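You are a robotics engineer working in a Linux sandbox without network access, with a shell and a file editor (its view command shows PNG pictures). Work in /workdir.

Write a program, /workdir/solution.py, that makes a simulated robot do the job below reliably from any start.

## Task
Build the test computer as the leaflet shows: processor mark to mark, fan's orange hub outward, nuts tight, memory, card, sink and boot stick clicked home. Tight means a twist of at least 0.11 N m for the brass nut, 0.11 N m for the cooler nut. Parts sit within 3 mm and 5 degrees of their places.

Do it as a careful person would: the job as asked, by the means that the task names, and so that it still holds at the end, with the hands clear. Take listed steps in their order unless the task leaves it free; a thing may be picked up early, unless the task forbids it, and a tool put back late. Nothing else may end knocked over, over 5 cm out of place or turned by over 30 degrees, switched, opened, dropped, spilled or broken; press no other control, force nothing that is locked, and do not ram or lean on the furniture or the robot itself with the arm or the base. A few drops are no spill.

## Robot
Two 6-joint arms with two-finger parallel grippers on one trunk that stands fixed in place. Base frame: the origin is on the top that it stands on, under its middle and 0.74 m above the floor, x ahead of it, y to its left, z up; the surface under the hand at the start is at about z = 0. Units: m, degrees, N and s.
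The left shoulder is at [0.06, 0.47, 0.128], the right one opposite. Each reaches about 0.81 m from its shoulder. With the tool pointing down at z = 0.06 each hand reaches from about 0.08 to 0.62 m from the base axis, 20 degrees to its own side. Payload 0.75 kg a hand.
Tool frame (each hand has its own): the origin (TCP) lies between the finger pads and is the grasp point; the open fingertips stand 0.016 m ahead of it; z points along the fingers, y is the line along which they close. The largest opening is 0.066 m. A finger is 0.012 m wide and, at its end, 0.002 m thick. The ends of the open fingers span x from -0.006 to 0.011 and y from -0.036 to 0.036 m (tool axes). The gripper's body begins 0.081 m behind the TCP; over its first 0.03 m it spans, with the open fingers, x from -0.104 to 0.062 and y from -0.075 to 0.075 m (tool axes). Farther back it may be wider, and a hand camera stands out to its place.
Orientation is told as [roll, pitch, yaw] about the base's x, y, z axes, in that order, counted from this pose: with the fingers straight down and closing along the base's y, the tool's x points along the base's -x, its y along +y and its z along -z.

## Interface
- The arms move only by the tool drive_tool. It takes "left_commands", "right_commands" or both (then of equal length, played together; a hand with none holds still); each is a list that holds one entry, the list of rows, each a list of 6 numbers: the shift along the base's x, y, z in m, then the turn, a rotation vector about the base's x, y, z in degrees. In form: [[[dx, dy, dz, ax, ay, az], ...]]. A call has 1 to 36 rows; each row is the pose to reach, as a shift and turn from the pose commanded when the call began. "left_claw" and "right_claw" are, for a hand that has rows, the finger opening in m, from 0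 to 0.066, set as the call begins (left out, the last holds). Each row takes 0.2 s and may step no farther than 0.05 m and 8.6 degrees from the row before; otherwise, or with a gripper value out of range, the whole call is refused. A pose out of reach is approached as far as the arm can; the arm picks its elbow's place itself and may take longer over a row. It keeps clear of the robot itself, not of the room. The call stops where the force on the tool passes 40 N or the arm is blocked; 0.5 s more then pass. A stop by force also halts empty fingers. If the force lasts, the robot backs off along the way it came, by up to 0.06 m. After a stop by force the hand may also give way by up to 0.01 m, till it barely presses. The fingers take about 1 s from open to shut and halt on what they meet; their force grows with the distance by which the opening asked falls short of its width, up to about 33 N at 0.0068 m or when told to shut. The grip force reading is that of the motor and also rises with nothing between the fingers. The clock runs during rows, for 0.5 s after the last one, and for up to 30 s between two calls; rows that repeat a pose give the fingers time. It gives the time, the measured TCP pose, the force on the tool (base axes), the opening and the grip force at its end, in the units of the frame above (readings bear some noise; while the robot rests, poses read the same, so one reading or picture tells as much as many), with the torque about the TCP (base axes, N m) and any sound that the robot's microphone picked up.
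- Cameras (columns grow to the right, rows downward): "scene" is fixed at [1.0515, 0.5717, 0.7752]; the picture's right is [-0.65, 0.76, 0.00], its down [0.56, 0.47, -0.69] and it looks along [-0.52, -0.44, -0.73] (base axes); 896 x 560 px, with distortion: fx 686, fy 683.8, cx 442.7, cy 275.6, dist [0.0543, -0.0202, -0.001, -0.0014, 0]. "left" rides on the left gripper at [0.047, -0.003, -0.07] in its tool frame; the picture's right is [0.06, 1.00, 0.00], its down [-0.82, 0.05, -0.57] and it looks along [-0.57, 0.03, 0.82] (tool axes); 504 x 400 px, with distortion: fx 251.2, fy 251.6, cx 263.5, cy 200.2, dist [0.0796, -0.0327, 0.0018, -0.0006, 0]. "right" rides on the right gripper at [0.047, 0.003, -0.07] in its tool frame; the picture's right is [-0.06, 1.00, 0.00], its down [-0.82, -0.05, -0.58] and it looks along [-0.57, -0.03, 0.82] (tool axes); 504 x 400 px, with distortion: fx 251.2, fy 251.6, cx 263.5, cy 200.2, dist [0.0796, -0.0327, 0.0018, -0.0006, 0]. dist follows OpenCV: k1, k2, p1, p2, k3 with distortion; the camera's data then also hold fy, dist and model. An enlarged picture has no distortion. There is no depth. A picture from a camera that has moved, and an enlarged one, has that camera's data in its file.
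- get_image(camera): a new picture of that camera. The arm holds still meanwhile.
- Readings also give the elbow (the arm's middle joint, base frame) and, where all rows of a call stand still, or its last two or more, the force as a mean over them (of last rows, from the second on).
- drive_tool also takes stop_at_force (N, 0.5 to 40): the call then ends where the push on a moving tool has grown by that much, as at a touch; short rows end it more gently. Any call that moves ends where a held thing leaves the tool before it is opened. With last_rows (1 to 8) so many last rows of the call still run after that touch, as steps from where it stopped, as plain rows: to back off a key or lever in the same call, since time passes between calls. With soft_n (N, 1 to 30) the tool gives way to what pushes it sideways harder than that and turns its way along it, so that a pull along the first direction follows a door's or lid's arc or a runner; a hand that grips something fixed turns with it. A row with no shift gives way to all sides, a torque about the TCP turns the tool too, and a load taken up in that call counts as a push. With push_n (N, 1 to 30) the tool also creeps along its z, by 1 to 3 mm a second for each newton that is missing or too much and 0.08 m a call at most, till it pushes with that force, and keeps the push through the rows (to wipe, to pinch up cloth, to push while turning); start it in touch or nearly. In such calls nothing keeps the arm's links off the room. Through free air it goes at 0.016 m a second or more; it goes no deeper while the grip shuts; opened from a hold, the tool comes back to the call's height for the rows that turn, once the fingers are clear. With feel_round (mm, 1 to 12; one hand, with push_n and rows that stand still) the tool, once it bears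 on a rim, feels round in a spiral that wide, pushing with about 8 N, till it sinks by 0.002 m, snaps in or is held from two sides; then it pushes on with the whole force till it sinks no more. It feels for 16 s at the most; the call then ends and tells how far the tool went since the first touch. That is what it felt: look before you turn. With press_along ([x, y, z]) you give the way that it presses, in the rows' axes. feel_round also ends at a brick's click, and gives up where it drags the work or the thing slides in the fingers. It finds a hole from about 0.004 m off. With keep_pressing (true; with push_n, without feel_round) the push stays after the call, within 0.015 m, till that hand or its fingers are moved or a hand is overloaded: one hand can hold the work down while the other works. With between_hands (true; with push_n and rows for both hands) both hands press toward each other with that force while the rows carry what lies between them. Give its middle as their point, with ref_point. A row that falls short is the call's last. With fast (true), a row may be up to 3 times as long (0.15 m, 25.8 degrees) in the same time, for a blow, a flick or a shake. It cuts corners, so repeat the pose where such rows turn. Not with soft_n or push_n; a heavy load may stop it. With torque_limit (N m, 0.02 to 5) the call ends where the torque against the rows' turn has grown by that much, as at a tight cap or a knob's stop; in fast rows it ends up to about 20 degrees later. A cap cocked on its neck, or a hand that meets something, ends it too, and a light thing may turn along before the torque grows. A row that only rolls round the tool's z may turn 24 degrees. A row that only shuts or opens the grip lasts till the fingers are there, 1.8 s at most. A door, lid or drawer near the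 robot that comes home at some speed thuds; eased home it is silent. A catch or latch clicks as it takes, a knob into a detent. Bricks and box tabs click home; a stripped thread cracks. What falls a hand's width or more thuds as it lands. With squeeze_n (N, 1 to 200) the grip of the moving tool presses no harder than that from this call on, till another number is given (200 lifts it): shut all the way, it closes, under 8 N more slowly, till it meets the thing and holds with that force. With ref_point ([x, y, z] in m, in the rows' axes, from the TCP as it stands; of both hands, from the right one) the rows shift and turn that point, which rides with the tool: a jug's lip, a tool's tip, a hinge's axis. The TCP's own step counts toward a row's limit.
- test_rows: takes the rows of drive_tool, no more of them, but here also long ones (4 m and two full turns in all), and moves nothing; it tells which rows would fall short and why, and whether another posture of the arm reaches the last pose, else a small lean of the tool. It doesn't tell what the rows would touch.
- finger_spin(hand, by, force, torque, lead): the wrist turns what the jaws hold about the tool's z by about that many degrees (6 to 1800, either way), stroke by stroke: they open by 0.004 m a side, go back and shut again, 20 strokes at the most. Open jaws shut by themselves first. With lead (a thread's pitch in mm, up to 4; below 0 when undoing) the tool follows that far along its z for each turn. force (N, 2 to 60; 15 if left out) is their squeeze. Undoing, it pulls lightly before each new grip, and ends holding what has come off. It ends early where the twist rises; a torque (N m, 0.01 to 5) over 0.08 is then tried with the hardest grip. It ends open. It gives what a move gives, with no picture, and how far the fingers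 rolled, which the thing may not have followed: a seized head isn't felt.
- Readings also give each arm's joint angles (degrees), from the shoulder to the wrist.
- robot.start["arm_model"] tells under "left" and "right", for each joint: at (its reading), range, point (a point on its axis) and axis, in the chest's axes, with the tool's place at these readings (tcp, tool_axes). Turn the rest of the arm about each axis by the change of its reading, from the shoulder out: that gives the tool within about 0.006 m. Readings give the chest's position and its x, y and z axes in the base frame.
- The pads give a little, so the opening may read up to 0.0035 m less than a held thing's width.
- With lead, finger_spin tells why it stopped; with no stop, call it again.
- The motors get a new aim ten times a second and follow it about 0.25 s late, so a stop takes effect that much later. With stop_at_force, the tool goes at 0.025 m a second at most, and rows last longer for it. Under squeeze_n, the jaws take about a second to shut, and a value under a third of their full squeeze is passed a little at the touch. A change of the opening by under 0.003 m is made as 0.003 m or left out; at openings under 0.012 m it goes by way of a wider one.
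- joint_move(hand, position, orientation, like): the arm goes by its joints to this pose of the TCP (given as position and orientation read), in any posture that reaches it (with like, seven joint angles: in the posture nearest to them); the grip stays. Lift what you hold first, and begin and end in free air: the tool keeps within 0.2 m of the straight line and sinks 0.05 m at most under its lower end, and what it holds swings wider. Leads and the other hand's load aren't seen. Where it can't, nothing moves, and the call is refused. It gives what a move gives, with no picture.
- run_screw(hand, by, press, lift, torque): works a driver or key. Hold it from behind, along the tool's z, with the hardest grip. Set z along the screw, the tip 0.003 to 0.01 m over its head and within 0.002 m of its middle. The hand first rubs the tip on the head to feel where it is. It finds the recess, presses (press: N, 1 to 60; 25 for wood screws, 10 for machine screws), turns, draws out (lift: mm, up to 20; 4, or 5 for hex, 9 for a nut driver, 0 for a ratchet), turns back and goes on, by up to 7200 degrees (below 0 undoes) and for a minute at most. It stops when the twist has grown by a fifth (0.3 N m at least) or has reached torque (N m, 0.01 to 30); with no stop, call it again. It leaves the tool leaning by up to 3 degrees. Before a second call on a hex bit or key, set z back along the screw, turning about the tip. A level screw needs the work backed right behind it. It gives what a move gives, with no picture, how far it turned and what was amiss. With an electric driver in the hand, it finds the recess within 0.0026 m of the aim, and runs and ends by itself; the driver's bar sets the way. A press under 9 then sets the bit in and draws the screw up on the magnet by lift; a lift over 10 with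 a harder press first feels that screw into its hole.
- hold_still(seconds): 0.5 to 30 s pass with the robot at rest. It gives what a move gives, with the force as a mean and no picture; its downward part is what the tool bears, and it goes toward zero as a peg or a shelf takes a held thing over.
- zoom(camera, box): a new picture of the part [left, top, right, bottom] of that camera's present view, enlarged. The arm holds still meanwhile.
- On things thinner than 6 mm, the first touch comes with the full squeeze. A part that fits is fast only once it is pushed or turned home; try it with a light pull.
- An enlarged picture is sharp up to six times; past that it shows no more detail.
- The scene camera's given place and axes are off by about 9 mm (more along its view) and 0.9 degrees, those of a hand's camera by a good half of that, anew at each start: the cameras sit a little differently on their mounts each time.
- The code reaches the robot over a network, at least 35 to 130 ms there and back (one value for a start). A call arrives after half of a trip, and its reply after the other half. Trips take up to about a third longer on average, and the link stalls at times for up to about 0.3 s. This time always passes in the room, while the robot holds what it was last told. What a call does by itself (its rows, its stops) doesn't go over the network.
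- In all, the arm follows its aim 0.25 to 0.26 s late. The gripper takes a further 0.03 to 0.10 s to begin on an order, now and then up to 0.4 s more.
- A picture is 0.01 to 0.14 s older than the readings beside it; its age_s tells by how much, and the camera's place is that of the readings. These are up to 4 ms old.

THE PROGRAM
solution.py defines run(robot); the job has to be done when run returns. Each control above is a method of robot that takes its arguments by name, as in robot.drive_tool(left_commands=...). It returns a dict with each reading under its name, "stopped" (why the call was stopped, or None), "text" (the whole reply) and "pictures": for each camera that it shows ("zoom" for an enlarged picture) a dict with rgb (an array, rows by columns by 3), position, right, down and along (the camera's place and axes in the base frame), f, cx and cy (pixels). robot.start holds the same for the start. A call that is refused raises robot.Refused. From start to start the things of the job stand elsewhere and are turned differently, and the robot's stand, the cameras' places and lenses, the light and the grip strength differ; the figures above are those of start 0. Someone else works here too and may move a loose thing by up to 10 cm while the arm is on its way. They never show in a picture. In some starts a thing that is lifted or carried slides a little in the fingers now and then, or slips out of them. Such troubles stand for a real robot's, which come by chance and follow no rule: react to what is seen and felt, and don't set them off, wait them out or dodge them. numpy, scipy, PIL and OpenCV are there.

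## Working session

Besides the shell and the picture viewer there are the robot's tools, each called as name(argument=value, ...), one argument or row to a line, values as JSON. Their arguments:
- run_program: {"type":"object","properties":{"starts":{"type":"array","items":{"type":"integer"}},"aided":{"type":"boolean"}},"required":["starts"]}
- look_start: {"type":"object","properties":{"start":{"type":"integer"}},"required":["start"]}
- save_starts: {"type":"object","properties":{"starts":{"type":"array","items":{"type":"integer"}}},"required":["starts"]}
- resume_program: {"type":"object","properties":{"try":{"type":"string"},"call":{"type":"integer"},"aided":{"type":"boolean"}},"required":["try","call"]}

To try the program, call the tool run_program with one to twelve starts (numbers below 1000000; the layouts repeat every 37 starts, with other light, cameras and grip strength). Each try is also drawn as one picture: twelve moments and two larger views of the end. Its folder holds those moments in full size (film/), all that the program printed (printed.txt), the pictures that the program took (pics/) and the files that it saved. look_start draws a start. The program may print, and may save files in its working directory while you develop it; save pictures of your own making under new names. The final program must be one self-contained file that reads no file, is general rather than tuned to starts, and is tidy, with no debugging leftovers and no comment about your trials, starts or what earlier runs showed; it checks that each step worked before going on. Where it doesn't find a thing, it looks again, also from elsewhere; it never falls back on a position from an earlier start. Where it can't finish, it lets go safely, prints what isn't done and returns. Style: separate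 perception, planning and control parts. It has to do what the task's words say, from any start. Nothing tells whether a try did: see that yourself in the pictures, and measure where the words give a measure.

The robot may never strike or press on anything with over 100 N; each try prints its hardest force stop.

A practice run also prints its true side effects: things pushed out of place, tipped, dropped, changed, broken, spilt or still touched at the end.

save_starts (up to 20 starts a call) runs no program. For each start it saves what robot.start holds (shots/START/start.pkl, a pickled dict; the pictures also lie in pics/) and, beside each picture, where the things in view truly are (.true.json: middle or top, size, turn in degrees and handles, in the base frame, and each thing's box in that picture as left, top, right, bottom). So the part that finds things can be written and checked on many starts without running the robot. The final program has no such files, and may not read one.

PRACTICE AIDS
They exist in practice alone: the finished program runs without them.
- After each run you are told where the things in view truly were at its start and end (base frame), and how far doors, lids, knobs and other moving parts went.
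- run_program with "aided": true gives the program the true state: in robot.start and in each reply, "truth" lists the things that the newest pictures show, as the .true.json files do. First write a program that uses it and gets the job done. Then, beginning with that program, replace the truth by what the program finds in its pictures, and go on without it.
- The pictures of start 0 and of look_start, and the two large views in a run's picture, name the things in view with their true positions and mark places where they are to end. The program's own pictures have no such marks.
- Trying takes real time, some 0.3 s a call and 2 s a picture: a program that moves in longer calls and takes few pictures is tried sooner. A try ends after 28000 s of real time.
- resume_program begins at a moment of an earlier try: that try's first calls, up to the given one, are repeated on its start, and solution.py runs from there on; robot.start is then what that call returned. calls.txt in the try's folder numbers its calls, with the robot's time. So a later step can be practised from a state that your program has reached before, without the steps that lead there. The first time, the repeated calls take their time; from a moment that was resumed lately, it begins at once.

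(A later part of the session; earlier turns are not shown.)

```bash
cd /workdir; cat src/i_skills.py
```

```text
# ======================================================================================
# Control: finding, taking, passing, setting in, pressing and screwing
# ======================================================================================

GRIPPED = spread((0.7, 0.4, 0.7), (1.2, 2.0, 1.2))
SLIPPED = spread((0.4, 0.1, 0.4), (0.3, 1.0, 0.3))
SLID = spread((4, 0.3, 4), (1, 7, 1))
LET_GO = spread(0.8, 1.2)
SEATED = spread((0.4, 0.4, 0.15), (0.15, 0.15, 0.4))
THREAD_PITCH = 0.7 * MM
TIGHT_TWIST = 0.07
BENCH_HALVES = [box((-300, 215), ys, (0, 60), None).corners * MM for ys in ((150, 540), (-520, -150), (-180, 180))]
LOOKOUTS = np.array([(x, y, 0) for x in (-230, -90, 40, 150) for y in range(-480, 481, 160) if x > -200 or abs(y) > 300]) * MM


class Missing(Trouble):
    """A part isn't where it was thought to be."""


def weights_for(kind, height=1.0):
    """How much the shifts and turns of a part matter as it is set in."""
    half = (kind.shape.high - kind.shape.low) / 2
    tilts = np.maximum(0.5 * half[1::-1], 0.036 + 0.6 * kind.mouth * MM)
    return np.r_[1, 1, height, tilts, 0.008 if len(kind.alike) > 4 else min(half[:2].max(), 0.075)]


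def tilt(part, seat):
    return np.linalg.norm(difference(seat.pose, part.pose)[1][:2])


class Skills:
    def __init__(self, robot, world, eyes):
        self.world, self.eyes, self.estimate = world, eyes, world.estimate
        self.hands = {arm: Hand(robot, world, arm) for arm in world.arms.values()}

    def rest(self, arm):
        if np.linalg.norm(arm.tool.pose[:3, 3] - rest_pose(arm)[:3, 3]) > 0.03:
            self.hands[arm].travel(rest_pose(arm))

    def use(self, arm):
        """An arm's hand, once the other arm has made room."""
        self.rest(self.world.other(arm))
        return self.hands[arm]

    def withdraw(self):
        """Lift the hands a little off whatever they were at."""
        for hand in self.hands.values():
            if hand.tool[2, 3] < 0.17:
                try:
                    hand.slide(raised(0.025)(hand.tool))
                except Dropped as dropped:
                    print(dropped)

    def holds(self, part):
        arm = self.world.holder(part)
        return arm is not None and self.hands[arm].held_width is not None

    def look_at(self, point, distance, bearing=None, arms=None):
        """Bring a free hand's camera to bear on a point. Tells the hand's name, or None if none gets there."""
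        free = [arm for arm in arms or self.hands if self.hands[arm].held_width is None]
        for arm in sorted(free, key=lambda arm: np.linalg.norm(arm.shoulder.pose[:3, 3] - point)):
            tool = lookout(self.world, arm, point, distance, bearing)
            if tool is not None:
                self.use(arm).travel(tool, WIDEST)
                return arm.name
        return None

    def views(self, near, reach):
        """Views of the bench within reach of a point: first the scene camera's, then the hands', the nearest first."""
        def nearest(points):
            return sorted(points, key=lambda point: np.linalg.norm(np.reshape(point, (-1, 3)).mean(axis=0) - near))

        for arm in self.hands:
            self.rest(arm)
        local = reach < 0.3
        for corners in [near + reach * box((-1, 1), (-1, 1), (0, 0.3), None).corners] if local else nearest(BENCH_HALVES):
            yield "scene", self.eyes.view("scene", corners)
        around = [near + 0.06 * way for way in (0 * X, X, -X, Y, -Y)]
        for point in around if local else nearest(LOOKOUTS):
            camera = self.look_at(point, 0.27)
            if camera:
                yield camera, self.eyes.view(camera)

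    def search(self, part, reaches, fallen=False):
        """Find a part ever farther round the place where it was last, and others of unknown place on the way."""
        near = part.middle * [1, 1, 0]
        for reach in reaches:
            for camera, view in self.views(near, reach):
                self.eyes.measure(view, self.world.table, self.eyes.fixtures(), effort=2)
                self.eyes.spot(camera, view, [part] if fallen else self.world.unknown, near, reach, fallen)
                if part.known:
                    return
        raise Missing(f"the {part.name} isn't found")

    def orient(self, part):
        """Settle by its colours which way round a part lies whose outline doesn't tell."""
        if self.eyes.tell_apart("scene", part):
            return
        slant = 0.8 if part.shape.high[2] > 0.05 else 0.1
        for side, distance in ((1, 0.19), (-1, 0.19), (1, 0.25), (-1, 0.25)):
            camera = self.look_at(part.middle, distance, unit(side * slant * part.pose[:3, 1] - 0.6 * Z))
            if camera and self.eyes.tell_apart(camera, part):
                return
        print(f"It isn't clear which way round the {part.name} lies.")

    def in_hand(self, part, doubt):
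        """A covariance given at the pads and in the tool's axes, as one of a held part's errors."""
        tool = inverse(part.local)
        return restated(doubt, tool[:3, :3], carry(tool, PAD))

    def tool_for(self, part, place):
        return place @ inverse(part.local)

    def grip(self, hand, part, stance):
        """Shut the fingers on a part. They centre it and square it."""
        opening = hand.shut()
        note("grip", part.name, opening / MM, stance.width / MM, hand.reply[hand.name + "_grip_force"])
        if not max(stance.width - 4 * MM, MM) < opening < stance.width + 5 * MM:
            hand.open(opened(max(stance.width, opening), TAKING))
            hand.slide(backed(hand.tool, 0.03))
            raise Missing(f"the fingers missed the {part.name}")
        off = inverse(hand.tool) @ part.pose @ stance.grasp
        step = np.r_[carry(off, PAD) - PAD, rotvec(off)] * [1, 0, 1, 0, 1, 0]
        self.estimate.attach(part, hand.arm.tool, motion(step, PAD) @ inverse(stance.grasp), spread(0, 0))
        self.estimate.loosen(part, self.in_hand(part, GRIPPED))
        hand.load, hand.held_width, part.moved = part.kind.weight, opening, True

    def check_held(self, hand, part):
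        """See how a part sits in the hand."""
        for camera, slack, effort in ((hand.name, SLIPPED, 2), (hand.name, SLID, 3), ("scene", SLID, 3), ("scene", 9 * SLID, 5)):
            if self.eyes.inspect(camera, part, None, self.in_hand(part, slack), effort=effort)[1]:
                return
        note("UNSEEN in hand", part.name)

    def has_slid(self, part, stance):
        """Whether a part sits in the hand so far from the planned grasp that the plan no longer holds."""
        move, turn = difference(stance.grasp @ shift(PAD), inverse(part.local) @ shift(PAD))
        return np.linalg.norm(move) > 3.5 * MM or np.linalg.norm(turn) > 7 * DEG

    def straddle(self, hand, part, stance):
        """Bring the open fingers round a part from above."""
        top = carry(part.pose, part.shape.corners)[:, 2].max()
        rise = min(max(top - carry(stance.tool, PAD)[2], 0), 0.025) + 7 * MM
        hand.travel(raised(rise + 9 * MM)(stance.tool), opened(stance.width, TAKING))
        if not self.eyes.confirm(hand.name, part):
            raise Missing(f"the {part.name} isn't where it was")
        target = part.pose @ stance.grasp
        hand.settle(raised(rise)(target), 1.2 * MM, weights=EVEN * [1, 1, 0.4, 1, 1, 1])
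        hand.nudge(raised(MM)(target))
        left = hand.settle(target, 0.6 * MM, carry(target, PAD), tries=3)
        note("at grasp", left / MM, hand.force)

    def take(self, part, stance):
        hand = self.use(stance.arm)
        self.straddle(hand, part, stance)
        self.grip(hand, part, stance)
        hand.slide(raised(0.03)(hand.tool))
        self.check_held(hand, part)
        note("taken", hand.force, hand.arm.opening / MM, dd(inverse(stance.grasp), part.local))

    def pass_over(self, part, giving, taking):
        """One hand holds a part out and the other takes it."""
        giver, taker = self.use(giving.arm), self.hands[taking.arm]
        giver.travel(self.tool_for(part, giving.place))
        self.check_held(giver, part)
        taker.travel(backed(part.pose @ taking.grasp, 0.04), opened(taking.width, TAKING))
        for distance in (0.02, 0.0):
            self.eyes.inspect(taker.name, part, None, effort=2)
            target = backed(part.pose @ taking.grasp, distance)
            left = taker.settle(target, 0.8 * MM, carry(target, PAD), tries=4)
            note("meet", left / MM, taker.force, giver.force)
        self.grip(taker, part, taking)
        giver.open(opened(giving.width, LEAVING))
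        giver.slide(backed(giver.tool, 0.05))
        self.check_held(taker, part)
        note("passed", dd(inverse(taking.grasp), part.local))

    def offset(self, part, seat):
        """How far a part's foot is from its seat."""
        return part.pose[:3, 3] - seat.pose[:3, 3]

    def sight(self, hand, part, seat, cameras=2, slack=SLIPPED):
        """Look from the hand and from the scene camera how a held part stands to its seat."""
        self.estimate.loosen(self.world.frame, JOSTLED)
        self.estimate.loosen(part, self.in_hand(part, slack))
        seen = np.array([self.eyes.inspect(camera, part, seat.base, places=[seat.pose], effort=1 if slack is SLIPPED else 3)
                         for camera in (hand.name, "scene")[:cameras]])
        if not seen[:, 1].any():
            self.check_held(hand, part)
        note("sight", seen.ravel() * 1, dd(seat.pose, part.pose))
        return seen[:, 0].any()

    def lower(self, hand, part, seat, height, force, aside=np.zeros(3), sideways=0.0):
        """Go down to a height above the seat, or press with a force on what is met before. Tells the offset reached."""
        target = self.tool_for(part, shift(aside + Z * height) @ seat.pose)
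        focus = carry(part.pose, np.array(part.kind.focus) * MM)
        hand.nudge(target, focus, weights_for(part.kind), unit(aside) * sideways - Z * force)
        note("lower", height / MM, force, aside[:2] / MM, sideways, dd(seat.pose, part.pose), hand.force)
        return self.offset(part, seat)

    def hover(self, hand, part, seat, height, aside=np.zeros(3), tolerance=0.5 * MM):
        place = shift(aside + Z * height) @ seat.pose
        focus = carry(place, np.array(part.kind.focus) * MM)
        return hand.settle(self.tool_for(part, place), tolerance, focus, weights_for(part.kind, 0.3), 3)

    def let_go(self, hand, part, base, width):
        self.estimate.attach(part, base, inverse(base.pose) @ part.pose, LET_GO)
        hand.open(opened(width, LEAVING))
        hand.slide(raised(0.028)(hand.tool))

    def set_down(self, part, stance):
        """Stand a held part on the frame or on the board for a while."""
        hand, frame = self.use(stance.arm), self.world.frame
        base = self.world.board if self.world.board.parent is frame else frame
        seat = Seat(base, inverse(base.pose) @ stance.place)
        hand.travel(self.tool_for(part, raised(14 * MM)(seat.pose)))
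        self.sight(hand, part, seat, 1)
        self.hover(hand, part, seat, 3 * MM, tolerance=MM)
        self.lower(hand, part, seat, -0.5 * MM, 1.5)
        self.let_go(hand, part, base, stance.width)
        self.estimate.attach(part, base, upright(part.local, seat.local), LET_GO)

    def put_aside(self, part):
        """Lay a held part on the bare table."""
        hand = self.hands[self.world.holder(part)]
        if self.holds(part):
            place = plan_aside(self.world, part)
            hand.travel(self.tool_for(part, raised(0.02)(place)))
            hand.nudge(self.tool_for(part, raised(3 * MM)(place)))
            hand.nudge(self.tool_for(part, place), push=-Z)
        self.let_go(hand, part, self.world.table, hand.arm.opening + 0.01)

    def rub(self, hand, part, seat, reach):
        """Press a part lightly on its seat and push it this way and that. Tells whether it drops in or is held from all sides."""
        mouth, spots = part.kind.mouth * MM, []
        offset = self.offset(part, seat)
        for turn in (0, 180, 90, 270, 45, 225, 135, 315):
            way = rot(Z * turn * DEG) @ seat.pose[:3, 0]
            for sideways in (1.0, 2.5):
                offset = self.lower(hand, part, seat, offset[2] - 1.5 * MM, 3, reach * way, sideways)
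                if np.linalg.norm(offset[:2]) > 4 * MM:
                    return False
                if offset[2] < mouth - 3.5 * MM:
                    return np.linalg.norm(offset[:2]) < 2.5 * MM
                if offset @ way > 0.7 * reach:
                    break
            spots.append(offset[:2])
            if len(spots) >= 4 and np.ptp(spots[-4:], axis=0).max() < 1.4 * MM:
                return offset[2] < 0.85 * mouth + 0.5 * MM
        return False

    def enter(self, hand, part, seat):
        """Feel a held part into the mouth of its seat, with a fresh look before each new try."""
        mouth = part.kind.mouth * MM
        for attempt in range(6):
            if attempt:
                hand.nudge(self.tool_for(part, raised(mouth + 4 * MM)(seat.pose)))
                self.sight(hand, part, seat, slack=SLID if attempt % 2 == 0 else 4 * SLIPPED)
            left = self.hover(hand, part, seat, mouth + 2 * MM)
            note("enter", attempt, left / MM)
            offset = self.lower(hand, part, seat, max(mouth - 5 * MM, -MM), 2)
            if offset[2] < mouth - 3.5 * MM and np.linalg.norm(offset[:2]) < 2.5 * MM:
                return
            if self.rub(hand, part, seat, (1.2 + 0.4 * attempt) * MM):
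                return
        raise Trouble(f"the {part.name} doesn't go into its place")

    def set_in(self, part, seat, stance):
        """Put a held part into its seat and let go of it. Tells whether it clicked."""
        hand, kind = self.use(stance.arm), part.kind
        mouth, aside = kind.mouth * MM, seat.pose[:3, :3] @ kind.aside * MM
        bottom = max(kind.let_go, kind.snug) * MM
        hand.travel(self.tool_for(part, shift(aside + Z * (mouth + 14 * MM)) @ seat.pose))
        if not self.sight(hand, part, seat):
            self.estimate.loosen(self.world.frame, 25 * JOSTLED)
            if not self.sight(hand, part, seat, slack=4 * SLIPPED):
                raise Trouble(f"the place for the {part.name} isn't seen")
        self.hover(hand, part, seat, mouth + 4 * MM, aside / 3, MM)
        self.sight(hand, part, seat)
        hand.heard = ""
        self.enter(hand, part, seat)
        for force in (2, 3, 5):
            if self.offset(part, seat)[2] > bottom + 4 * MM:
                self.lower(hand, part, seat, bottom + 2 * MM, force)
        self.lower(hand, part, seat, bottom - 0.5 * MM, 0 if kind.let_go else 4)
        clicked = kind.clicks and self.push_home(hand, part.pose[:3, 3], 32)
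        self.let_go(hand, part, seat.base, stance.width)
        return clicked

    def review(self, arm, part, seat, height):
        """Look how a part sits that has been let go, and tell whether it is in its seat, at a height above it."""
        expected = raised(height)(seat.local)
        self.estimate.attach(part, seat.base, expected, restated(spread(1.2, 1.8), np.eye(3), part.kind.middle))
        self.estimate.loosen(self.world.frame, JOSTLED)
        seen = [self.eyes.inspect(camera, part, seat.base, effort=2)[1] for camera in (arm.name, "scene")]
        if not any(seen) and not self.eyes.confirm(arm.name, part, ASTRAY):
            raise Missing(f"the {part.name} isn't seen in its place")
        offset = self.offset(part, seat)
        sits = np.linalg.norm(offset[:2]) < 2.2 * MM and offset[2] < height + 1.5 * MM
        sits = sits and (tilt(part, seat) < 3.5 * DEG or len(part.kind.alike) > 4)
        note("REVIEW", part.name, seen, sits, height / MM, dd(seat.pose, part.pose))
        if sits:
            self.estimate.attach(part, seat.base, upright(part.local, expected), SEATED)
        return sits

    def push_home(self, hand, point, most):
        """Push straight down ever harder until a click is heard, or the hand sinks because something slides."""
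        start = hand.tool
        for force in range(8, most + 1, 4):
            if hand.heard_click or start[2, 3] - hand.tool[2, 3] > 7 * MM:
                break
            hand.nudge(raised(hand.tool[2, 3] - start[2, 3] - MM)(start), point, push=-Z * force)
            note("push", force, dd(start, hand.tool), hand.force)
        return hand.heard_click

    def press(self, part, stance, most):
        """Press on a part with the tips of the shut fingers. Tells whether it clicked."""
        hand = self.use(stance.arm)
        hand.travel(raised(14 * MM)(stance.tool), 0)
        self.eyes.confirm(hand.name, part)
        target = part.pose @ stance.grasp
        hand.settle(raised(2.5 * MM)(target), 0.6 * MM)
        hand.heard = ""
        hand.nudge(raised(-MM)(target), push=-3 * Z)
        clicked = self.push_home(hand, carry(hand.tool, PAD), most)
        hand.slide(raised(0.025)(hand.tool))
        return clicked

    def screw(self, nut, seat, stance, angle):
        """Run a nut down its stud stroke by stroke, and go on until the hardest grip slips on it."""
        hand, turned = self.use(stance.arm), inverse(seat.pose) @ stance.place
        first, feed = self.offset(nut, seat)[2], THREAD_PITCH * angle / (360 * DEG)
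        last = max(3, int(np.ceil(200 * DEG / angle)))

        def place(height):
            self.estimate.attach(nut, seat.base, raised(max(height, 0))(seat.local @ turned), SEATED)

        place(first)
        self.straddle(hand, nut, replace(stance, place=nut.pose))
        twists, tight = [], False
        for height in np.arange(first - feed, -3.5 * THREAD_PITCH, -feed):
            place(height + feed)
            twists.append(self.stroke(hand, nut, stance, angle, height < THREAD_PITCH))
            free = np.median(twists[:max(int(0.7 * first / feed), 2)])
            note("stroke", height / MM, twists[-1], hand.force, hand.arm.opening / MM)
            tight = height < -0.4 * THREAD_PITCH and np.mean(twists[-last:]) - free > TIGHT_TWIST
            place(height)
            if tight:
                break
            self.stroke_back(hand, nut, stance, angle)
            if len(twists) % (2 * last) == 0 and self.eyes.confirm(hand.name, nut, SEATED):
                note("NUT", height / MM, dd(seat.pose, nut.pose))
        hand.open(opened(stance.width, LEAVING))
        hand.slide(raised(0.028)(hand.tool))
        note("TWIST", tight, free, np.array(twists[-2 * last:]) - free)
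        return tight

    def arc(self, nut, stance, angle):
        tools = [nut.pose @ pose(rot(-Z * turn)) @ stance.grasp for turn in np.linspace(0, angle, int(angle / (7 * DEG)) + 2)]
        return np.array(tools)

    def stroke(self, hand, nut, stance, angle, late):
        """Grip and turn clockwise; tells the twist on the tool at the end."""
        path = hand.arm.joints_for(raised(-0.7 * MM)(self.arc(nut, stance, angle)))[0]
        hand.follow(path, 0, shortest=44 * MM, free=False, before=1, after=2 if late else 0)
        if hand.arm.opening < stance.width - 4 * MM:
            hand.open(opened(stance.width, LEAVING))
            hand.slide(raised(0.028)(hand.tool))
            raise Missing(f"the {nut.name} isn't on its stud")
        return hand.twist

    def stroke_back(self, hand, nut, stance, angle):
        path = hand.arm.joints_for(self.arc(nut, stance, angle)[::-1])[0]
        hand.follow(path, opened(stance.width, LEAVING), shortest=44 * MM, before=2)

    def drag_frame(self, stance, move):
        """Pull the frame over the table by one of its standoffs."""
        hand, frame = self.use(stance.arm), self.world.frame
        hand.travel(raised(0.025)(stance.tool), opened(stance.width, 2 * TAKING))
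        self.eyes.measure(self.eyes.view(hand.name), frame, slack=JOSTLED)
        target = frame.pose @ stance.grasp
        hand.settle(target, MM)
        hand.shut()
        start = hand.tool[:3, 3]
        hand.haul(shift(move) @ hand.tool)
        frame.local, frame.moved = shift((hand.tool[:3, 3] - start) * [1, 1, 0]) @ frame.local, True
        hand.open(opened(stance.width, 2 * TAKING))
        hand.slide(raised(0.04)(hand.tool))
        self.estimate.loosen(frame, restated(spread((2, 2, 0.05), (0.02, 0.02, 2)), np.eye(3), carry(stance.grasp, PAD)))
        for camera in ("scene", hand.name):
            self.eyes.measure(self.eyes.view(camera, carry(frame.pose, frame.shape.corners)), frame, effort=3)
        note("frame", dd(at(), frame.local))
```

```bash
cd /workdir; cat src/j_job.py; cat solution.py; cat dev/src.py
```

```text
# ======================================================================================
# The job, step by step as the leaflet shows it
# ======================================================================================

ATTEMPTS = 6


@dataclass(eq=False)
class Step:
    """A seat and the parts of which any one may go into it."""
    title: str
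    parts: list
    seat: Seat


def leaflet_steps(world):
    frame, board = world.frame, world.board
    return ([Step("main board", [board], Seat(frame, at(0, -42, 25.6)))]
            + [Step("brass nut on the board", world.brass_nuts, Seat(frame, at(*spot, 25.6))) for spot in BOARD_STUDS]
            + [Step("coin cell", [world.coin], Seat(board, at(83, -5, 1.7))),
               Step("chipset sink", [world.sink], Seat(board, at(79, 45, 1.5))),
               Step("processor", [world.processor], Seat(board, at(20, 0, 2.75))),
               Step("contact frame", [world.contact_frame], Seat(board, at(20, 0, 0))),
               Step("tower cooler", [world.cooler], Seat(board, at(20, 0, 7.4)))]
            + [Step("cooler nut", world.cooler_nuts, Seat(board, at(*spot, 18.4))) for spot in COOLER_STUDS]
            + [Step("fan", [world.fan], Seat(world.cooler, at(0, -33, 27)))]
            + [Step("memory stick", [stick], Seat(board, at(*MEMORY_SLOTS[slot], 2.7))) for stick, slot in zip(world.memory, (2, 0))]
            + [Step("video card", [world.card], Seat(board, at(-80, 20, 2.8))),
               Step("brass nut on the post", world.brass_nuts, Seat(frame, at(*POST, 139.6))),
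               Step("boot stick", [world.boot_stick], Seat(board, at(83, -45.5, 3.7)))]
            + [Step("slim drive", [drive], Seat(frame, at(*bay, 16.3))) for drive, bay in zip(world.drives, BAYS)])


class Job:
    def __init__(self, robot):
        self.robot, self.world = robot, World(robot.start)
        self.eyes = Eyes(robot, self.world)
        self.skills = Skills(robot, self.world, self.eyes)
        self.steps = leaflet_steps(self.world)
        self.estimate = self.world.estimate
        self.seated, self.done, self.oriented = {}, [], set()

    def calibrate(self):
        """Find the trays from the scene camera, then learn each arm's errors from its own camera's views of them."""
        world, eyes, skills = self.world, self.eyes, self.skills
        pictures = self.robot.start["pictures"]
        views = (eyes.view("scene") if attempt else View(pictures["scene"], world.scene) for attempt in range(4))
        if not any(eyes.measure(view, world.table, eyes.fixtures(), effort=4 + 6 * attempt) for attempt, view in enumerate(views)):
            raise Trouble("the trays aren't seen")
        for arm in world.arms.values():
            eyes.measure_fingers(View(pictures[arm.name], arm.camera), arm, 2)
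        for arm in world.arms.values():
            skills.rest(arm)
        for corners in BENCH_HALVES[:2]:
            eyes.measure(eyes.view("scene", corners), world.table, eyes.fixtures())
        for part in world.parts:
            if part.kind.size > 0.05:
                part.known = eyes.inspect("scene", part, None, World.RESTING, least=0.52)[1]
        for arm in world.arms.values():
            for x, y, distance in ((0.05, 0.33, 0.3), (0.08, 0.2, 0.24)):
                point = np.array([x, y * arm.side, 0])
                if skills.look_at(point, distance, arms=[arm]):
                    view = eyes.view(arm.name)
                    eyes.measure_fingers(view, arm)
                    eyes.measure(view, world.table, eyes.fixtures(), effort=3)
                    eyes.spot(arm.name, view, world.unknown, point, 0.25)

    def survey(self):
        """Find the parts that aren't in their holders, and pull the frame within easy reach."""
        world, skills = self.world, self.skills
        self.calibrate()
        for part in world.unknown:
            try:
                part.known or skills.search(part, [2.0])
            except Missing as missing:
                print(missing)
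        note("SURVEY", [(part.name, dd(at(), part.pose)) for part in world.parts if part.moved or not part.known])
        drag = plan_drag(world)
        if drag:
            skills.drag_frame(*drag)

    def lose(self, part):
        """Forget where a part is, but for a hint at where to look first."""
        self.estimate.attach(part, self.world.table, part.pose, ASTRAY)
        self.seated.pop(part, None)
        self.oriented.discard(part)
        part.known = False

    def choose(self, step):
        """Of the parts that fit a seat, the one that is easiest to bring there."""
        def cost(part):
            try:
                return plan_route(self.world, part, step.seat).cost if part.known else 1000
            except Trouble:
                return 500

        spare = [part for part in step.parts if part not in self.seated]
        return spare[0] if len(spare) == 1 else min(spare, key=cost)

    def bring(self, part, seat):
        """Carry a part to its seat, by way of the other hand or of a place to stand if need be. Tells the last stance."""
        world, skills = self.world, self.skills
        for _ in range(8):
            route = plan_route(world, part, seat)
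            note("ROUTE", part.name, [(s.arm.name[0], round(s.cost), round(np.degrees(np.arccos(-s.tool[2, 2])))) for s in route.stances], route.in_air)
            first, second, last = route.stances[0], route.stances[1], route.stances[-1]
            if not world.holder(part):
                skills.take(part, first)
                if skills.has_slid(part, first):
                    continue
            if route.in_air:
                skills.pass_over(part, second, route.stances[2])
                if not skills.has_slid(part, last):
                    return last
            elif last is second:
                return last
            else:
                skills.set_down(part, second)
        raise Trouble(f"the {part.name} doesn't get nearer to its place")

    def place(self, part, seat):
        """Put a part into its seat and click it home if it is of that kind."""
        world, skills, kind = self.world, self.skills, part.kind
        if len(kind.twins) > 1 and part not in self.oriented:
            skills.orient(part)
            self.oriented.add(part)
        stance = self.bring(part, seat)
        seat = Seat(seat.base, inverse(seat.base.pose) @ stance.place)
        clicked = skills.set_in(part, seat, stance)
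        sits = clicked or skills.review(stance.arm, part, seat, kind.snug * MM)
        if not clicked and not kind.screws and (sits == kind.clicks) and np.linalg.norm(skills.offset(part, seat)) < (kind.snug + 4) * MM:
            stance = plan_press(world, part)
            clicked = skills.press(part, stance, 48 if sits else 8)
            sits = clicked or skills.review(stance.arm, part, seat, kind.snug * MM)
        if not sits or kind.clicks and not clicked:
            raise Trouble(f"the {part.name} isn't home")
        if clicked:
            self.estimate.attach(part, seat.base, seat.local, SEATED)
        self.seated[part] = seat

    def tighten(self, nut):
        """Turn a nut until it is felt to be tight and seen to be down."""
        seat = self.seated[nut]
        for attempt in range(3):
            stance, angle = plan_stroke(self.world, nut, seat)
            note("STROKE", stance.arm.name, angle / DEG, np.degrees(np.arccos(-stance.tool[2, 2])))
            tight = self.skills.screw(nut, seat, stance, angle)
            if self.skills.review(stance.arm, nut, seat, 0) and (tight or attempt):
                return
            if np.linalg.norm(self.skills.offset(nut, seat)[:2]) > 3 * MM:
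                raise Missing(f"the {nut.name} isn't on its stud")
        raise Trouble(f"the {nut.name} doesn't come tight")

    def carry_out(self, step):
        """Do one step, and try again from how things then stand whenever it goes wrong."""
        part, fallen = self.choose(step), False
        for attempt in range(ATTEMPTS):
            try:
                if not part.known:
                    self.skills.search(part, [0.17, 2.0], fallen or attempt > 1)
                if part not in self.seated:
                    self.place(part, step.seat)
                if part.kind.screws:
                    self.tighten(part)
                self.done.append(step)
                return
            except Trouble as trouble:
                print(f"{step.title}: {trouble}")
                note("TROUBLE", repr(trouble))
                fallen = fallen or isinstance(trouble, Dropped) or part.parent is not self.world.table
                self.skills.withdraw()
                if isinstance(trouble, (Dropped, Missing)) and not self.skills.holds(part):
                    self.lose(part)
        raise Trouble(f"giving up on the {step.title}")

    def finish(self):
        """Put down what is still held, take the hands away and tell what isn't done."""
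        for arm in self.world.arms.values():
            try:
                for part in self.world.family(arm.tool):
                    self.skills.put_aside(part)
                self.skills.rest(arm)
            except Trouble as trouble:
                print(trouble)
        left = [step.title for step in self.steps if step not in self.done]
        print("Not done: " + ", ".join(left) if left else "The test computer is built.")

    def run(self):
        try:
            self.survey()
            for step in self.steps:
                self.carry_out(step)
        except Trouble as trouble:
            print(trouble)
        finally:
            self.finish()


def run(robot):
    Job(robot).run()
import sys,os,traceback; sys.path.insert(0,'/workdir/dev')
from src import *
G1,G2,G3,G4=[0,1,2,14],[0,3,4,5,6,7,10],[0,7,8,9],[0,11,12,13,15,16,17]
PLAN={113:G1,114:G2,115:G3,116:G4,111:G2,117:G1,118:G4,119:G3,120:G2,121:G4,123:G3,124:G1}
def run(robot):
    robot,n,J=begin(robot)
    try: J.survey()
    except Exception as e: log('FAILED survey',traceback.format_exc()[-700:]); print('survey',repr(e)); return
    for i in PLAN[n]:
        log('=====',i,J.steps[i].title)
        try: J.carry_out(J.steps[i])
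        except Exception as e:
            log('FAILED',traceback.format_exc()[-700:]); print(i,repr(e))
            try: J.finish()
            except Exception: log('FAILED finish',traceback.format_exc()[-700:]); return
            if i==0: return
        if robot.t>1100: break
    log('===== end'); J.finish()
import glob,os,sys,time,pickle,json
for f in sorted(glob.glob('/workdir/src/*.py')): exec(compile(open(f).read(),f,'exec'))
from lib import load_pic, save
np.set_printoptions(precision=2,suppress=True,linewidth=190)
def start(n): return pickle.load(open(f'/workdir/shots/{n}/start.pkl','rb'))
def tile(ims,cols):
    h=max(i.shape[0] for i in ims); w=max(i.shape[1] for i in ims); rows=-(-len(ims)//cols)
    out=np.zeros((h*rows,w*cols,3),np.uint8)
    for k,i in enumerate(ims): out[k//cols*h:k//cols*h+i.shape[0],k%cols*w:k%cols*w+i.shape[1]]=i
    return out
def draw(v,bodies,others=[],col=(255,0,255),im=None,spacing=5):
    im=v.rgb.copy() if im is None else im
    o=outline(v,bodies,others,spacing,limit=20000)
    for p in v.project(o.points)[0]: cv2.circle(im,(int(round(p[0]*16)),int(round(p[1]*16))),8,col,-1,cv2.LINE_AA,4)
    return im
def wire(v,bodies,col=(0,255,0),im=None):
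    im=v.rgb.copy() if im is None else im
    for sh,T in bodies:
        for s in sh.solids:
            p,d=v.project(carry(T,s.corners*MM))
            if d.min()>.01: cv2.polylines(im,[cv2.convexHull((p*16).astype(np.int32))],True,col,1,cv2.LINE_AA,4)
    return im
NOTED=[]; EYES=[None]; OUT=[sys.stdout]; REC=[None]
def log(*a): print(*([f'[{REC[0].n} {REC[0].t:.0f}]'] if REC[0] else []),*[np.round(x,2) if isinstance(x,(float,np.floating)) else x for x in a],file=OUT[0],flush=True)
def note(kind,*a):
    """dev log: writes a line and, for fits, keeps an overlay"""
    if kind in('measure','fingers'):
        v,root,things,F,seen=a; cam=getattr(v.camera,'label','?'); k=len(NOTED); NOTED.append(1)
        log(f'   #{k} {cam} {getattr(root,"name","fingers")}: {"ok" if seen else "NO"} s={F.support:.2f} n={F.count} z={F.surprise:.1f}',np.round(F.step[:3]/MM,1),np.round(F.step[3:]/DEG,1))
        if things and REC[0]:
            keep=v.pose; v.pose=inverse(F.change)@keep
            im=draw(v,[t.body for t in things],[(s,inverse(F.change)@T) for s,T in EYES[0].occluders(v,things)],spacing=6); v.pose=keep
            cv2.imwrite(f'ov/{k:03d}.jpg',im[...,::-1],[1,85])
    else: log(kind,*a)
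class Rec:
    def __init__(s,robot):
        s.r=robot; s.start=robot.start; s.Refused=robot.Refused; s.n=0; s.t=robot.start['t']; REC[0]=s; OUT[0]=open('log.txt','w'); os.makedirs('ov',exist_ok=True)
        s.f=open('log.pkl','wb'); pickle.dump(('start',{},robot.start),s.f); s.snap=None
    def __getattr__(s,n):
        def f(**k):
            S=s.snap() if s.snap and n=='zoom' else None
            r=getattr(s.r,n)(**k); s.n+=1; s.t=r.get('t',s.t); rr=dict(r); rr['pictures']={c:{**p,'rgb':cv2.imencode('.jpg',p['rgb'],[1,95])[1]} for c,p in (r.get('pictures') or {}).items()}; rr['snap']=S
            pickle.dump((n,k,rr),s.f); s.f.flush()
            if r.get('stopped'): log('   STOPPED',r['stopped'])
            extra=[l for l in r['text'].split('\n') if not l.startswith(('t:','left_','right_','chest','left joints','right joints'))]
            if extra and n not in('zoom','get_image'): log('   TEXT',' | '.join(extra)[:300])
            return r
        return f
def loadlog(run,decode=True):
    L=[]
    with open(f'/workdir/runs/{run}/log.pkl','rb') as f:
        try:
            while 1: L.append(pickle.load(f))
        except EOFError: pass
    if len(L)==1: L=L[0]
    for n,k,r in L[1:]:
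        for p in r['pictures'].values():
            if decode: p['rgb']=cv2.imdecode(p['rgb'],1)
    return L
def ovs(run,ks,cols=3,name='ov'):
    ims=[cv2.imread(f'/workdir/runs/{run}/ov/{k:03d}.jpg')[...,::-1] for k in ks]
    ims=[np.ascontiguousarray(i[:,130:-130] if i.shape[1]>600 else cv2.resize(i,(636,500),interpolation=cv2.INTER_CUBIC)) for i in ims]
    for i,k in zip(ims,ks): cv2.putText(i,str(k),(5,20),0,.7,(255,255,0),2)
    save(tile(ims,cols),name)
def label(w,eyes):
    w.scene.label='scene'; EYES[0]=eyes
    for h,a in w.arms.items(): a.camera.label=h
def dump(w,hands,name='state.pkl'):
    """picklable snapshot of the estimate"""
    idx={id(n):i for i,n in enumerate(w.estimate.nodes)}
    S=dict(cov=w.estimate.covariance.copy(),nodes=[{k:(idx.get(id(v)) if k=='parent' else v) for k,v in vars(n).items() if k in('parent','local','joints','offsets','known','moved')} for n in w.estimate.nodes],
           hands={x.name:{k:v for k,v in vars(x).items() if k in('learnt','unsure','load','held_width','command','exact')} for x in hands.values()},open={h:a.opening for h,a in w.arms.items()})
    if name: pickle.dump(S,open(name,'wb'))
    return pickle.loads(pickle.dumps(S))
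def restore(w,hands,S):
    w.estimate.covariance=S['cov'].copy()
    for n,d in zip(w.estimate.nodes,S['nodes']):
        for k,v in d.items(): setattr(n,k,(None if v is None else w.estimate.nodes[v]) if k=='parent' else v)
        if 'joints' in d: n.place(n.joints)
    for x in hands.values(): vars(x).update(S['hands'][x.name])
    for h,a in w.arms.items(): a.opening=S['open'][h]

def from_truth(w,n):
    """dev only: put scattered parts where the saved truth has them"""
    T=json.load(open(f'/workdir/shots/{n%37}/pics/000_scene.true.json'))['things']; F=next(t for t in T if t['name']=='test frame')
    lay=inverse(at(F['centre'][0]*1e3,F['centre'][1]*1e3,0,F['yaw']-90))
    for nm,parts in(('cooler fan',[w.fan]),('tower cooler',[w.cooler]),('chipset sink',[w.sink]),('brass nut',w.brass_nuts),('cooler nut',w.cooler_nuts)):
        for t,p in zip([t for t in T if t['name']==nm],parts):
            P=lay@at(t['centre'][0]*1e3,t['centre'][1]*1e3,t['foot_top_z'][0]*1e3,0 if 'nut' in nm else t['yaw']-90)
            if np.linalg.norm(P[:2,3]-p.local[:2,3])>.008 and nm!='tower cooler' or np.linalg.norm(P[:2,3]-p.local[:2,3])>.02: p.local=P; p.moved=True; w.estimate.loosen(p,spread((1.5,1.5,.3),(.3,.3,1)))
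def begin(robot):
    """dev: wrap the robot"""
    robot=Rec(robot); n=int(os.getcwd().split('start')[-1])
    J=Job(robot); label(J.world,J.eyes); robot.snap=lambda:dump(J.world,J.skills.hands,None)
    return robot,n,J
def dd(a,b): return np.round(np.r_[difference(a,b)]/np.repeat([MM,DEG],3),1)
```

```bash
cd /workdir; cat src/h_control.py src/f_eyes.py
```

```text
# ======================================================================================
# Control: moving the soft, sticky joints to where they are wanted
# ======================================================================================

SAG = np.radians([0, -0.115, -0.115, -0.8, -0.7, 0])
DEAD_BAND = np.radians([0.28, 0.33, 0.52, 0.15, 0.13, 0.3])
DEAD_BAND_PER_LOAD = np.radians([0, 0.035, 0, 0, 0, 0])
STIFFNESS = np.array([100, 310, 350, 70, 80, 14])
ROW_SCATTER = spread(1.0, 0.12)
JOINT_SCATTER = np.radians([0.04, 0.04, 0.06, 0.1, 0.1, 0.1])
JOINT_SETS = np.array(list(product((False, True), repeat=6)))[1:]
MOST_ROWS, LONGEST_ROW, WIDEST_TURN = 36, 0.049, 8.4 * DEG
EVEN = np.array([1, 1, 1, 0.03, 0.03, 0.03])


class Dropped(Trouble):
    """The fingers have lost what they held."""


class Hand:
    """Drives one arm. It aims each joint past its goal by the joint's sag and friction, which it learns as it goes."""

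    def __init__(self, robot, world, arm):
        self.robot, self.world, self.arm, self.name = robot, world, arm, arm.name
        self.learnt = np.zeros((6, 2))
        self.unsure = np.tile(np.diag(np.radians([0.15, 0.1]) ** 2), (6, 1, 1))
        self.reply, self.heard = robot.start, ""
        self.load, self.held_width = 0.0, None
        self._lose_track()

    @property
    def tool(self):
        return self.arm.tool.pose

    @property
    def force(self):
        return self.world.stand.pose[:3, :3] @ self.reply[self.name + "_force"]

    @property
    def twist(self):
        """The torque on the tool about the vertical."""
        return self.reply[self.name + "_torque"][2]

    @property
    def heard_click(self):
        return "snap" in self.heard or "click" in self.heard

    def lead(self, joints, heading):
        """How far the motors must aim past the joints to keep them there, or to move them on in the heading."""
        now = posture(joints)
        weight = now.gravity()
        band = DEAD_BAND + DEAD_BAND_PER_LOAD * np.abs(weight) + self.learnt[:, 1]
        return SAG * weight + self.load * now.jacobian(now.tool[:3, 3])[2] / STIFFNESS + self.learnt[:, 0] + heading * band

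    def _learn(self, aim, heading, drift, scatter):
        self.unsure += np.diag([drift, 0.015 * DEG]) ** 2
        miss = aim - self.arm.joints - self.lead(self.arm.joints, heading)
        for joint in np.flatnonzero((heading != 0) & (np.abs(miss) < 1.2 * DEG)):
            row = np.array([1, heading[joint]])
            cross = self.unsure[joint] @ row
            gain = cross / (row @ cross + scatter[joint] ** 2)
            self.learnt[joint] += gain * miss[joint]
            self.unsure[joint] -= np.outer(gain, cross)

    def _row_scatter(self):
        now = posture(self.arm.joints)
        back = np.linalg.pinv(now.jacobian(now.tool[:3, 3]))
        return np.sqrt(np.diag(back @ ROW_SCATTER @ back.T))

    def _pose_for(self, aim):
        return self.arm.nominal @ posture(aim).tool

    def _at_ease(self):
        """The commanded pose under which the arm stays where it is and presses on nothing."""
        return self._pose_for(self.arm.joints + self.lead(self.arm.joints, 0))

    def _lose_track(self):
        """After a call that moved the commanded pose by itself, guess it from the readings."""
        self.command, self.exact = self._at_ease(), False

    def _call(self, name, **arguments):
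        self.reply = getattr(self.robot, name)(**arguments)
        self.heard += "".join(text for text in self.reply["text"].splitlines() if text.startswith("heard"))
        for arm in self.world.arms.values():
            arm.read(self.reply)
        done = not self.reply["stopped"] and "out of reach" not in self.reply["text"]
        if not done:
            self._lose_track()
        if self.held_width is not None and self.arm.opening < self.held_width - max(1.2 * MM, 0.2 * self.held_width):
            self.load, self.held_width = 0.0, None
            raise Dropped(f"it slipped out of the {self.name} hand")
        return done

    def _jump(self, command):
        """Set the commanded pose outright, which is more exact than rows. Tells whether the robot took the order."""
        angles = Rotation.from_matrix(command[:3, :3] @ DOWN).as_euler("xyz", degrees=True)
        before = self.command, self.exact
        self.command, self.exact = command, True
        try:
            self._call("joint_move", hand=self.name, position=command[:3, 3].tolist(), orientation=angles.tolist(),
                       like=list(self.reply[self.name + "_joint angles"]))
        except self.robot.Refused as refusal:
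            note("REFUSED", str(refusal))
            self.command, self.exact = before
            return False
        return True

    def play(self, commands, claw=None, **options):
        """Run through commanded poses, a row for each. Tells whether all of them were run."""
        rows = [self.command]
        for command in commands:
            start = rows[-1]
            move, turn = difference(start, command)
            count = int(max(np.linalg.norm(move) / LONGEST_ROW, np.linalg.norm(turn) / WIDEST_TURN)) + 1
            rows += [between(start, command, (index + 1) / count) for index in range(count)]
        if claw is not None:
            options[self.name + "_claw"] = float(np.clip(claw, 0, WIDEST))
        for first in range(1, len(rows), MOST_ROWS):
            batch = rows[first:first + MOST_ROWS]
            steps = [np.r_[move, turn / DEG].tolist() for move, turn in (difference(self.command, row) for row in batch)]
            self.command = batch[-1]
            if not self._call("drive_tool", **{self.name + "_commands": [steps]}, **options):
                return False
        return True

    def follow(self, waypoints, claw=None, longest=44 * MM, shortest=8 * MM, free=True, before=0, after=0):
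        """Go along a path in joint space that begins where the arm is, with some still rows before and after."""
        expected, commands = self.arm.joints, [self._at_ease()] * before
        for joints in paced([self.arm.joints] + list(waypoints), longest, shortest)[0]:
            heading = np.sign(joints - expected) * (np.abs(joints - expected) > 0.06 * DEG)
            expected = np.where(heading != 0, joints, expected)
            aim = expected + self.lead(expected, heading)
            commands.append(self._pose_for(aim))
        done = self.play(commands + commands[-1:] * after, claw)
        if done and free and self.exact:
            self._learn(aim, heading, 0.1 * DEG, self._row_scatter())
        return done

    def slide(self, target, claw=None, **options):
        """Move the tool along a straight line."""
        return self.follow(line(self.arm, self.tool, target), claw, **options)

    def travel(self, target, claw=None):
        """Bring the tool to a pose by a free way."""
        for _ in range(3):
            router = Router(self.world, self.arm, max(self.arm.opening, claw or 0))
            waypoints, shortfall = router.way(self.arm.joints, self.arm.joints_for(target)[0])
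            if shortfall > router.MARGIN:
                raise Trouble(f"no free way for the {self.name} arm")
            note("travel", self.name, len(waypoints), shortfall / MM) if shortfall > 0 else None
            done = self.follow(waypoints[1:], claw)
            if not self.exact:
                self._jump(self._at_ease())
            if done or np.linalg.norm(self.miss(target) * EVEN) < 8 * MM:
                return
        raise Trouble(f"the {self.name} arm is blocked")

    def miss(self, target, focus=None):
        """The shift at focus and the turn that are left to the target."""
        focus = self.tool[:3, 3] if focus is None else focus
        change = target @ inverse(self.tool)
        return np.r_[carry(change, focus) - focus, rotvec(change)]

    def nudge(self, target, focus=None, weights=EVEN, push=None):
        """A short step toward the target with as few joints as will do, since each joint that moves adds scatter.
        With push, a force at focus, the motors lean on as far as it takes to exert it there."""
        focus = self.tool[:3, 3] if focus is None else focus
        effect = self.arm.linkage.effect(focus)
        weighted, wanted = effect * weights[:, None], self.miss(target, focus) * weights
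        whole = self.arm.joints_for(target)[0] - self.arm.joints
        if 0.5 * DEG < np.abs(whole).max() < 25 * DEG and np.linalg.norm(wanted) > 4 * MM:
            wanted = weighted @ whole
        columns = weighted[None] * JOINT_SETS[:, None]
        steps = np.linalg.solve(columns.transpose(0, 2, 1) @ columns + 0.004 ** 2 * np.eye(6),
                                (wanted @ columns)[..., None])[..., 0]
        costs = ((steps @ weighted.T - wanted) ** 2).sum(axis=1) + JOINT_SETS @ ((weighted * JOINT_SCATTER) ** 2).sum(axis=0)
        step = steps[(costs + 0.01 ** 2 * (steps ** 2).sum(axis=1)).argmin()]
        strain = np.zeros(6) if push is None else effect[:3].T @ push / STIFFNESS
        aim = self.arm.joints + step + strain + self.lead(self.arm.joints + step, np.sign(step))
        exact = self._jump(self._pose_for(aim))
        if not exact:
            self.play([self._pose_for(aim)])
        if self.exact and push is None:
            self._learn(aim, np.sign(step), 0.02 * DEG, JOINT_SCATTER if exact else self._row_scatter())

    def settle(self, target, tolerance, focus=None, weights=EVEN, tries=5):
        """Nudge until the readings show the tool near enough to the target; tells the miss that is left."""
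        for attempt in range(tries + 1):
            left = np.linalg.norm(self.miss(target, focus) * weights)
            if left < tolerance * (1 + 0.15 * attempt) or attempt == tries:
                return left
            self.nudge(target, focus, weights)

    def haul(self, target, tries=24):
        """Drag what the fingers hold over the table in short steps, pulling harder whenever it sticks."""
        pull = 6.0
        for _ in range(tries):
            miss, before = self.miss(target)[:3] * [1, 1, 0], self.tool[:3, 3]
            if np.linalg.norm(miss) < 4 * MM or pull > 30:
                return
            step = unit(miss) * min(np.linalg.norm(miss), 8 * MM)
            self.nudge(shift(step - miss) @ target, push=unit(miss) * pull)
            share = (self.tool[:3, 3] - before) @ step / (step @ step)
            pull += 2 * (share < 0.3) - 1.5 * (share > 1.2)
            note("haul", pull, self.miss(target)[:3] / MM, self.force)

    def shut(self):
        """Close the fingers and tell how far apart they stay."""
        self.play([self._at_ease()], 0)
        return self.arm.opening

    def open(self, opening):
        self.load, self.held_width = 0.0, None
        self.play([self._at_ease()], opening)
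# ======================================================================================
# Perception: taking pictures and finding the things in them
# ======================================================================================

JOSTLED = spread((0.5, 0.5, 0.05), (0.02, 0.02, 0.2))
ASTRAY = spread((3, 3, 2), (4, 4, 6))
BENCH_LOW, BENCH_HIGH = np.array([-0.33, -0.56]), np.array([0.22, 0.56])


class Eyes:
    """Takes pictures and lets them correct the estimate."""

    def __init__(self, robot, world):
        self.robot, self.world, self.estimate = robot, world, world.estimate
        self.plain = {name: View(picture) for name, picture in robot.start["pictures"].items()}

    def view(self, name, points=None, closest=6.0):
        """A picture from the scene camera or a hand's, enlarged on some points if they are given."""
        camera = self.world.scene if name == "scene" else self.world.arms[name].camera
        plain = self.plain[name]
        size, middle = plain.size, plain.size / 2
        if points is not None:
            plain.pose = camera.pose
            pixels = plain.project(points)[0]
            size = plain.size * np.clip(1.1 * (np.ptp(pixels, axis=0) / plain.size).max(), 1 / closest, 1)
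            middle = np.clip((pixels.min(axis=0) + pixels.max(axis=0)) / 2, size / 2, plain.size - size / 2)
        box = np.round(np.r_[middle - size / 2, middle + size / 2]).astype(int).tolist()
        return View(self.robot.zoom(camera=name, box=box)["pictures"]["zoom"], camera)

    def close_up(self, name, shape, places, margin=0.025):
        corners = np.concatenate([carry(place, shape.corners) for place in places])
        return self.view(name, np.concatenate([corners + margin * way for way in (X, -X, Y, -Y)]))

    def occluders(self, view, things):
        bodies = self.world.bodies(things) + [(PLINTH, arm.shoulder.pose) for arm in self.world.arms.values()]
        for arm in self.world.arms.values():
            own = view.camera is arm.camera
            bodies += hand_bodies(arm.tool.pose, arm.opening)[:4] if own else arm.bodies()
        return bodies

    def match(self, view, root, things, effort=1):
        view.pose = view.camera.pose
        trace = tracer(view, [thing.body for thing in things], self.occluders(view, things))
        points = trace(at(), 8, 100).points
        centre = points.mean(axis=0) if len(points) else root.pose[:3, 3]
        return fit(view, trace, centre, self.estimate.doubt(root, view.camera, centre), effort)

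    def measure(self, view, root, things=None, slack=None, effort=1, least=0.45):
        """Fit things that hang together with root, which may have moved by slack. Tells whether they were seen."""
        things = self.world.family(root) if things is None else things
        if slack is not None:
            self.estimate.loosen(root, slack)
        found = self.match(view, root, things, effort)
        seen = found.count >= 25 and found.support >= least and found.surprise < 7
        note("measure", view, root, things, found, seen)
        if seen:
            self.estimate.update(root, view.camera, found)
        elif slack is not None:
            self.estimate.loosen(root, -slack)
        view.pose = view.camera.pose
        return seen

    def measure_fingers(self, view, arm, effort=1):
        """Learn where the camera sits on the hand from the fingers in its picture."""
        view.pose, centre = arm.camera.pose, arm.tool.pose[:3, 3]
        found = fit(view, finger_tracer(view, arm.tool.pose, arm.opening), centre,
                    self.estimate.doubt(arm.tool, arm.camera, centre), effort)
        note("fingers", view, arm.tool, [], found, found.support > 0.6)
        if found.support > 0.6:
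            found.information /= 4
            self.estimate.update(arm.tool, arm.camera, found)
        return found.support > 0.6

    def fixtures(self, without=()):
        """The trays and what stands untouched in their holders."""
        world = self.world
        return [world.table] + [thing for thing in world.things[2:]
                                if thing.known and thing.parent is world.table and thing not in without and not thing.moved]

    def surroundings(self, base, part):
        """The things that give a part's place its bearings, and the node that carries them all."""
        if base is self.world.table:
            return base, self.fixtures([part])
        root = self.world.board if self.world.board in base.lineage() else self.world.frame
        return root, [thing for thing in self.world.family(root) if thing is not part]

    def inspect(self, camera, part, base, slack=None, places=(), effort=1, least=0.45):
        """One picture of a part, of other places for it and of what is round them. Tells what of it was seen."""
        view = self.close_up(camera, part.shape, (part.pose, *places))
        placed = base is not None and self.measure(view, *self.surroundings(base, part))
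        return placed, self.measure(view, part, slack=slack, effort=effort, least=least)

    def confirm(self, camera, part, slack=World.RESTING):
        """Whether a part that no hand holds is seen about where it is thought to be."""
        self.estimate.loosen(self.world.frame, JOSTLED)
        return self.inspect(camera, part, part.parent, slack)[1] or self.inspect(camera, part, part.parent, ASTRAY, effort=3)[1]

    def spot(self, camera, view, parts, near, reach, fallen=False):
        """Look in a view for parts whose places aren't known, within reach of a point. Fallen parts may lie any way."""
        clues = parts and Clues(view, self.occluders(view, []))
        for part in parts:
            kind, last = part.kind, part.pose
            spacing = np.clip(kind.size / 3.5, 3.5 * MM, 12 * MM)
            spots = np.array(list(product(*map(np.arange, BENCH_LOW, BENCH_HIGH, [spacing] * 2))))
            spots = spots[np.linalg.norm(spots - near[:2], axis=1) < reach]
            attitudes = [axes for axes in kind.attitudes if fallen or not kind.stands or axes[2, 2] > 0.99]
            relief = Relief(self.world.bodies(), BENCH_LOW, BENCH_HIGH)
            guesses = likely_places(clues, relief, part.shape, attitudes, spots, 10 if fallen else 6)
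            doubt = spread(np.array([0.7, 0.7, 0]) * spacing / MM + Z * (2.5 if fallen else 1), (8, 8, 10) if fallen else (1, 1, 10))
            if self.pick_out(camera, clues, part, [place for _, place in guesses] + [last], doubt):
                part.known, part.moved = True, part.moved or np.abs(part.pose - last)[:3, 3].max() > 3 * MM
                clues.explain(part.body)
            else:
                part.local = last

    def pick_out(self, camera, clues, part, guesses, doubt):
        """Fit a part at each guessed pose, and try the best fits in a picture of their own."""
        def put(place, share):
            self.estimate.attach(part, self.world.table, place, restated(doubt * share, place[:3, :3].T, part.kind.middle))

        fits, rivals = [], {other.shape for other in self.world.parts if other.kind.size == part.kind.size}
        for guess in guesses:
            put(guess, 1)
            found = self.match(clues.view, part, [part], 2)
            place = found.change @ guess
            colours = {shape: clues.score(shape, place[:3, :3], place[None, :3, 3])[0] for shape in rivals}
            note("guess", part.name, np.round(place[:3, 3] / MM), found.support, found.count, colours[part.shape], max(colours.values())) if found.support > 0.45 else None
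            coloured = max(colours, key=colours.get) is part.shape and colours[part.shape] > (0.5 if found.count < 150 else -1)
            if found.count >= 10 and found.support > 0.52 and coloured:
                fits.append((found.support + 0.1 * colours[part.shape], place))
        for _, place in sorted(fits, key=lambda entry: -entry[0])[:3]:
            put(place, 0.2)
            if self.measure(self.close_up(camera, part.shape, [place], 0.015), part, [part], effort=2, least=0.52):
                return True
        return False

    def tell_apart(self, camera, part):
        """Turn a part into that one of its look-alike poses whose colours suit a picture. Tells whether the picture settles it."""
        view = self.close_up(camera, part.shape, [part.pose], 0.03)
        self.measure(view, part, slack=World.RESTING)
        scores, count = Clues(view, self.occluders(view, [part])).contest(part.shape, [part.pose @ turn for turn in part.kind.twins])
        second, best = np.sort(scores)[-2:]
        note("twins", part.name, camera, scores, count)
        settled = count > 25 and best - second > 0.6 * count / len(scores) * 2
        if settled and scores.argmax():
            self.estimate.attach(part, part.parent, part.local @ part.kind.twins[scores.argmax()], 4 * World.RESTING)
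        return settled
```

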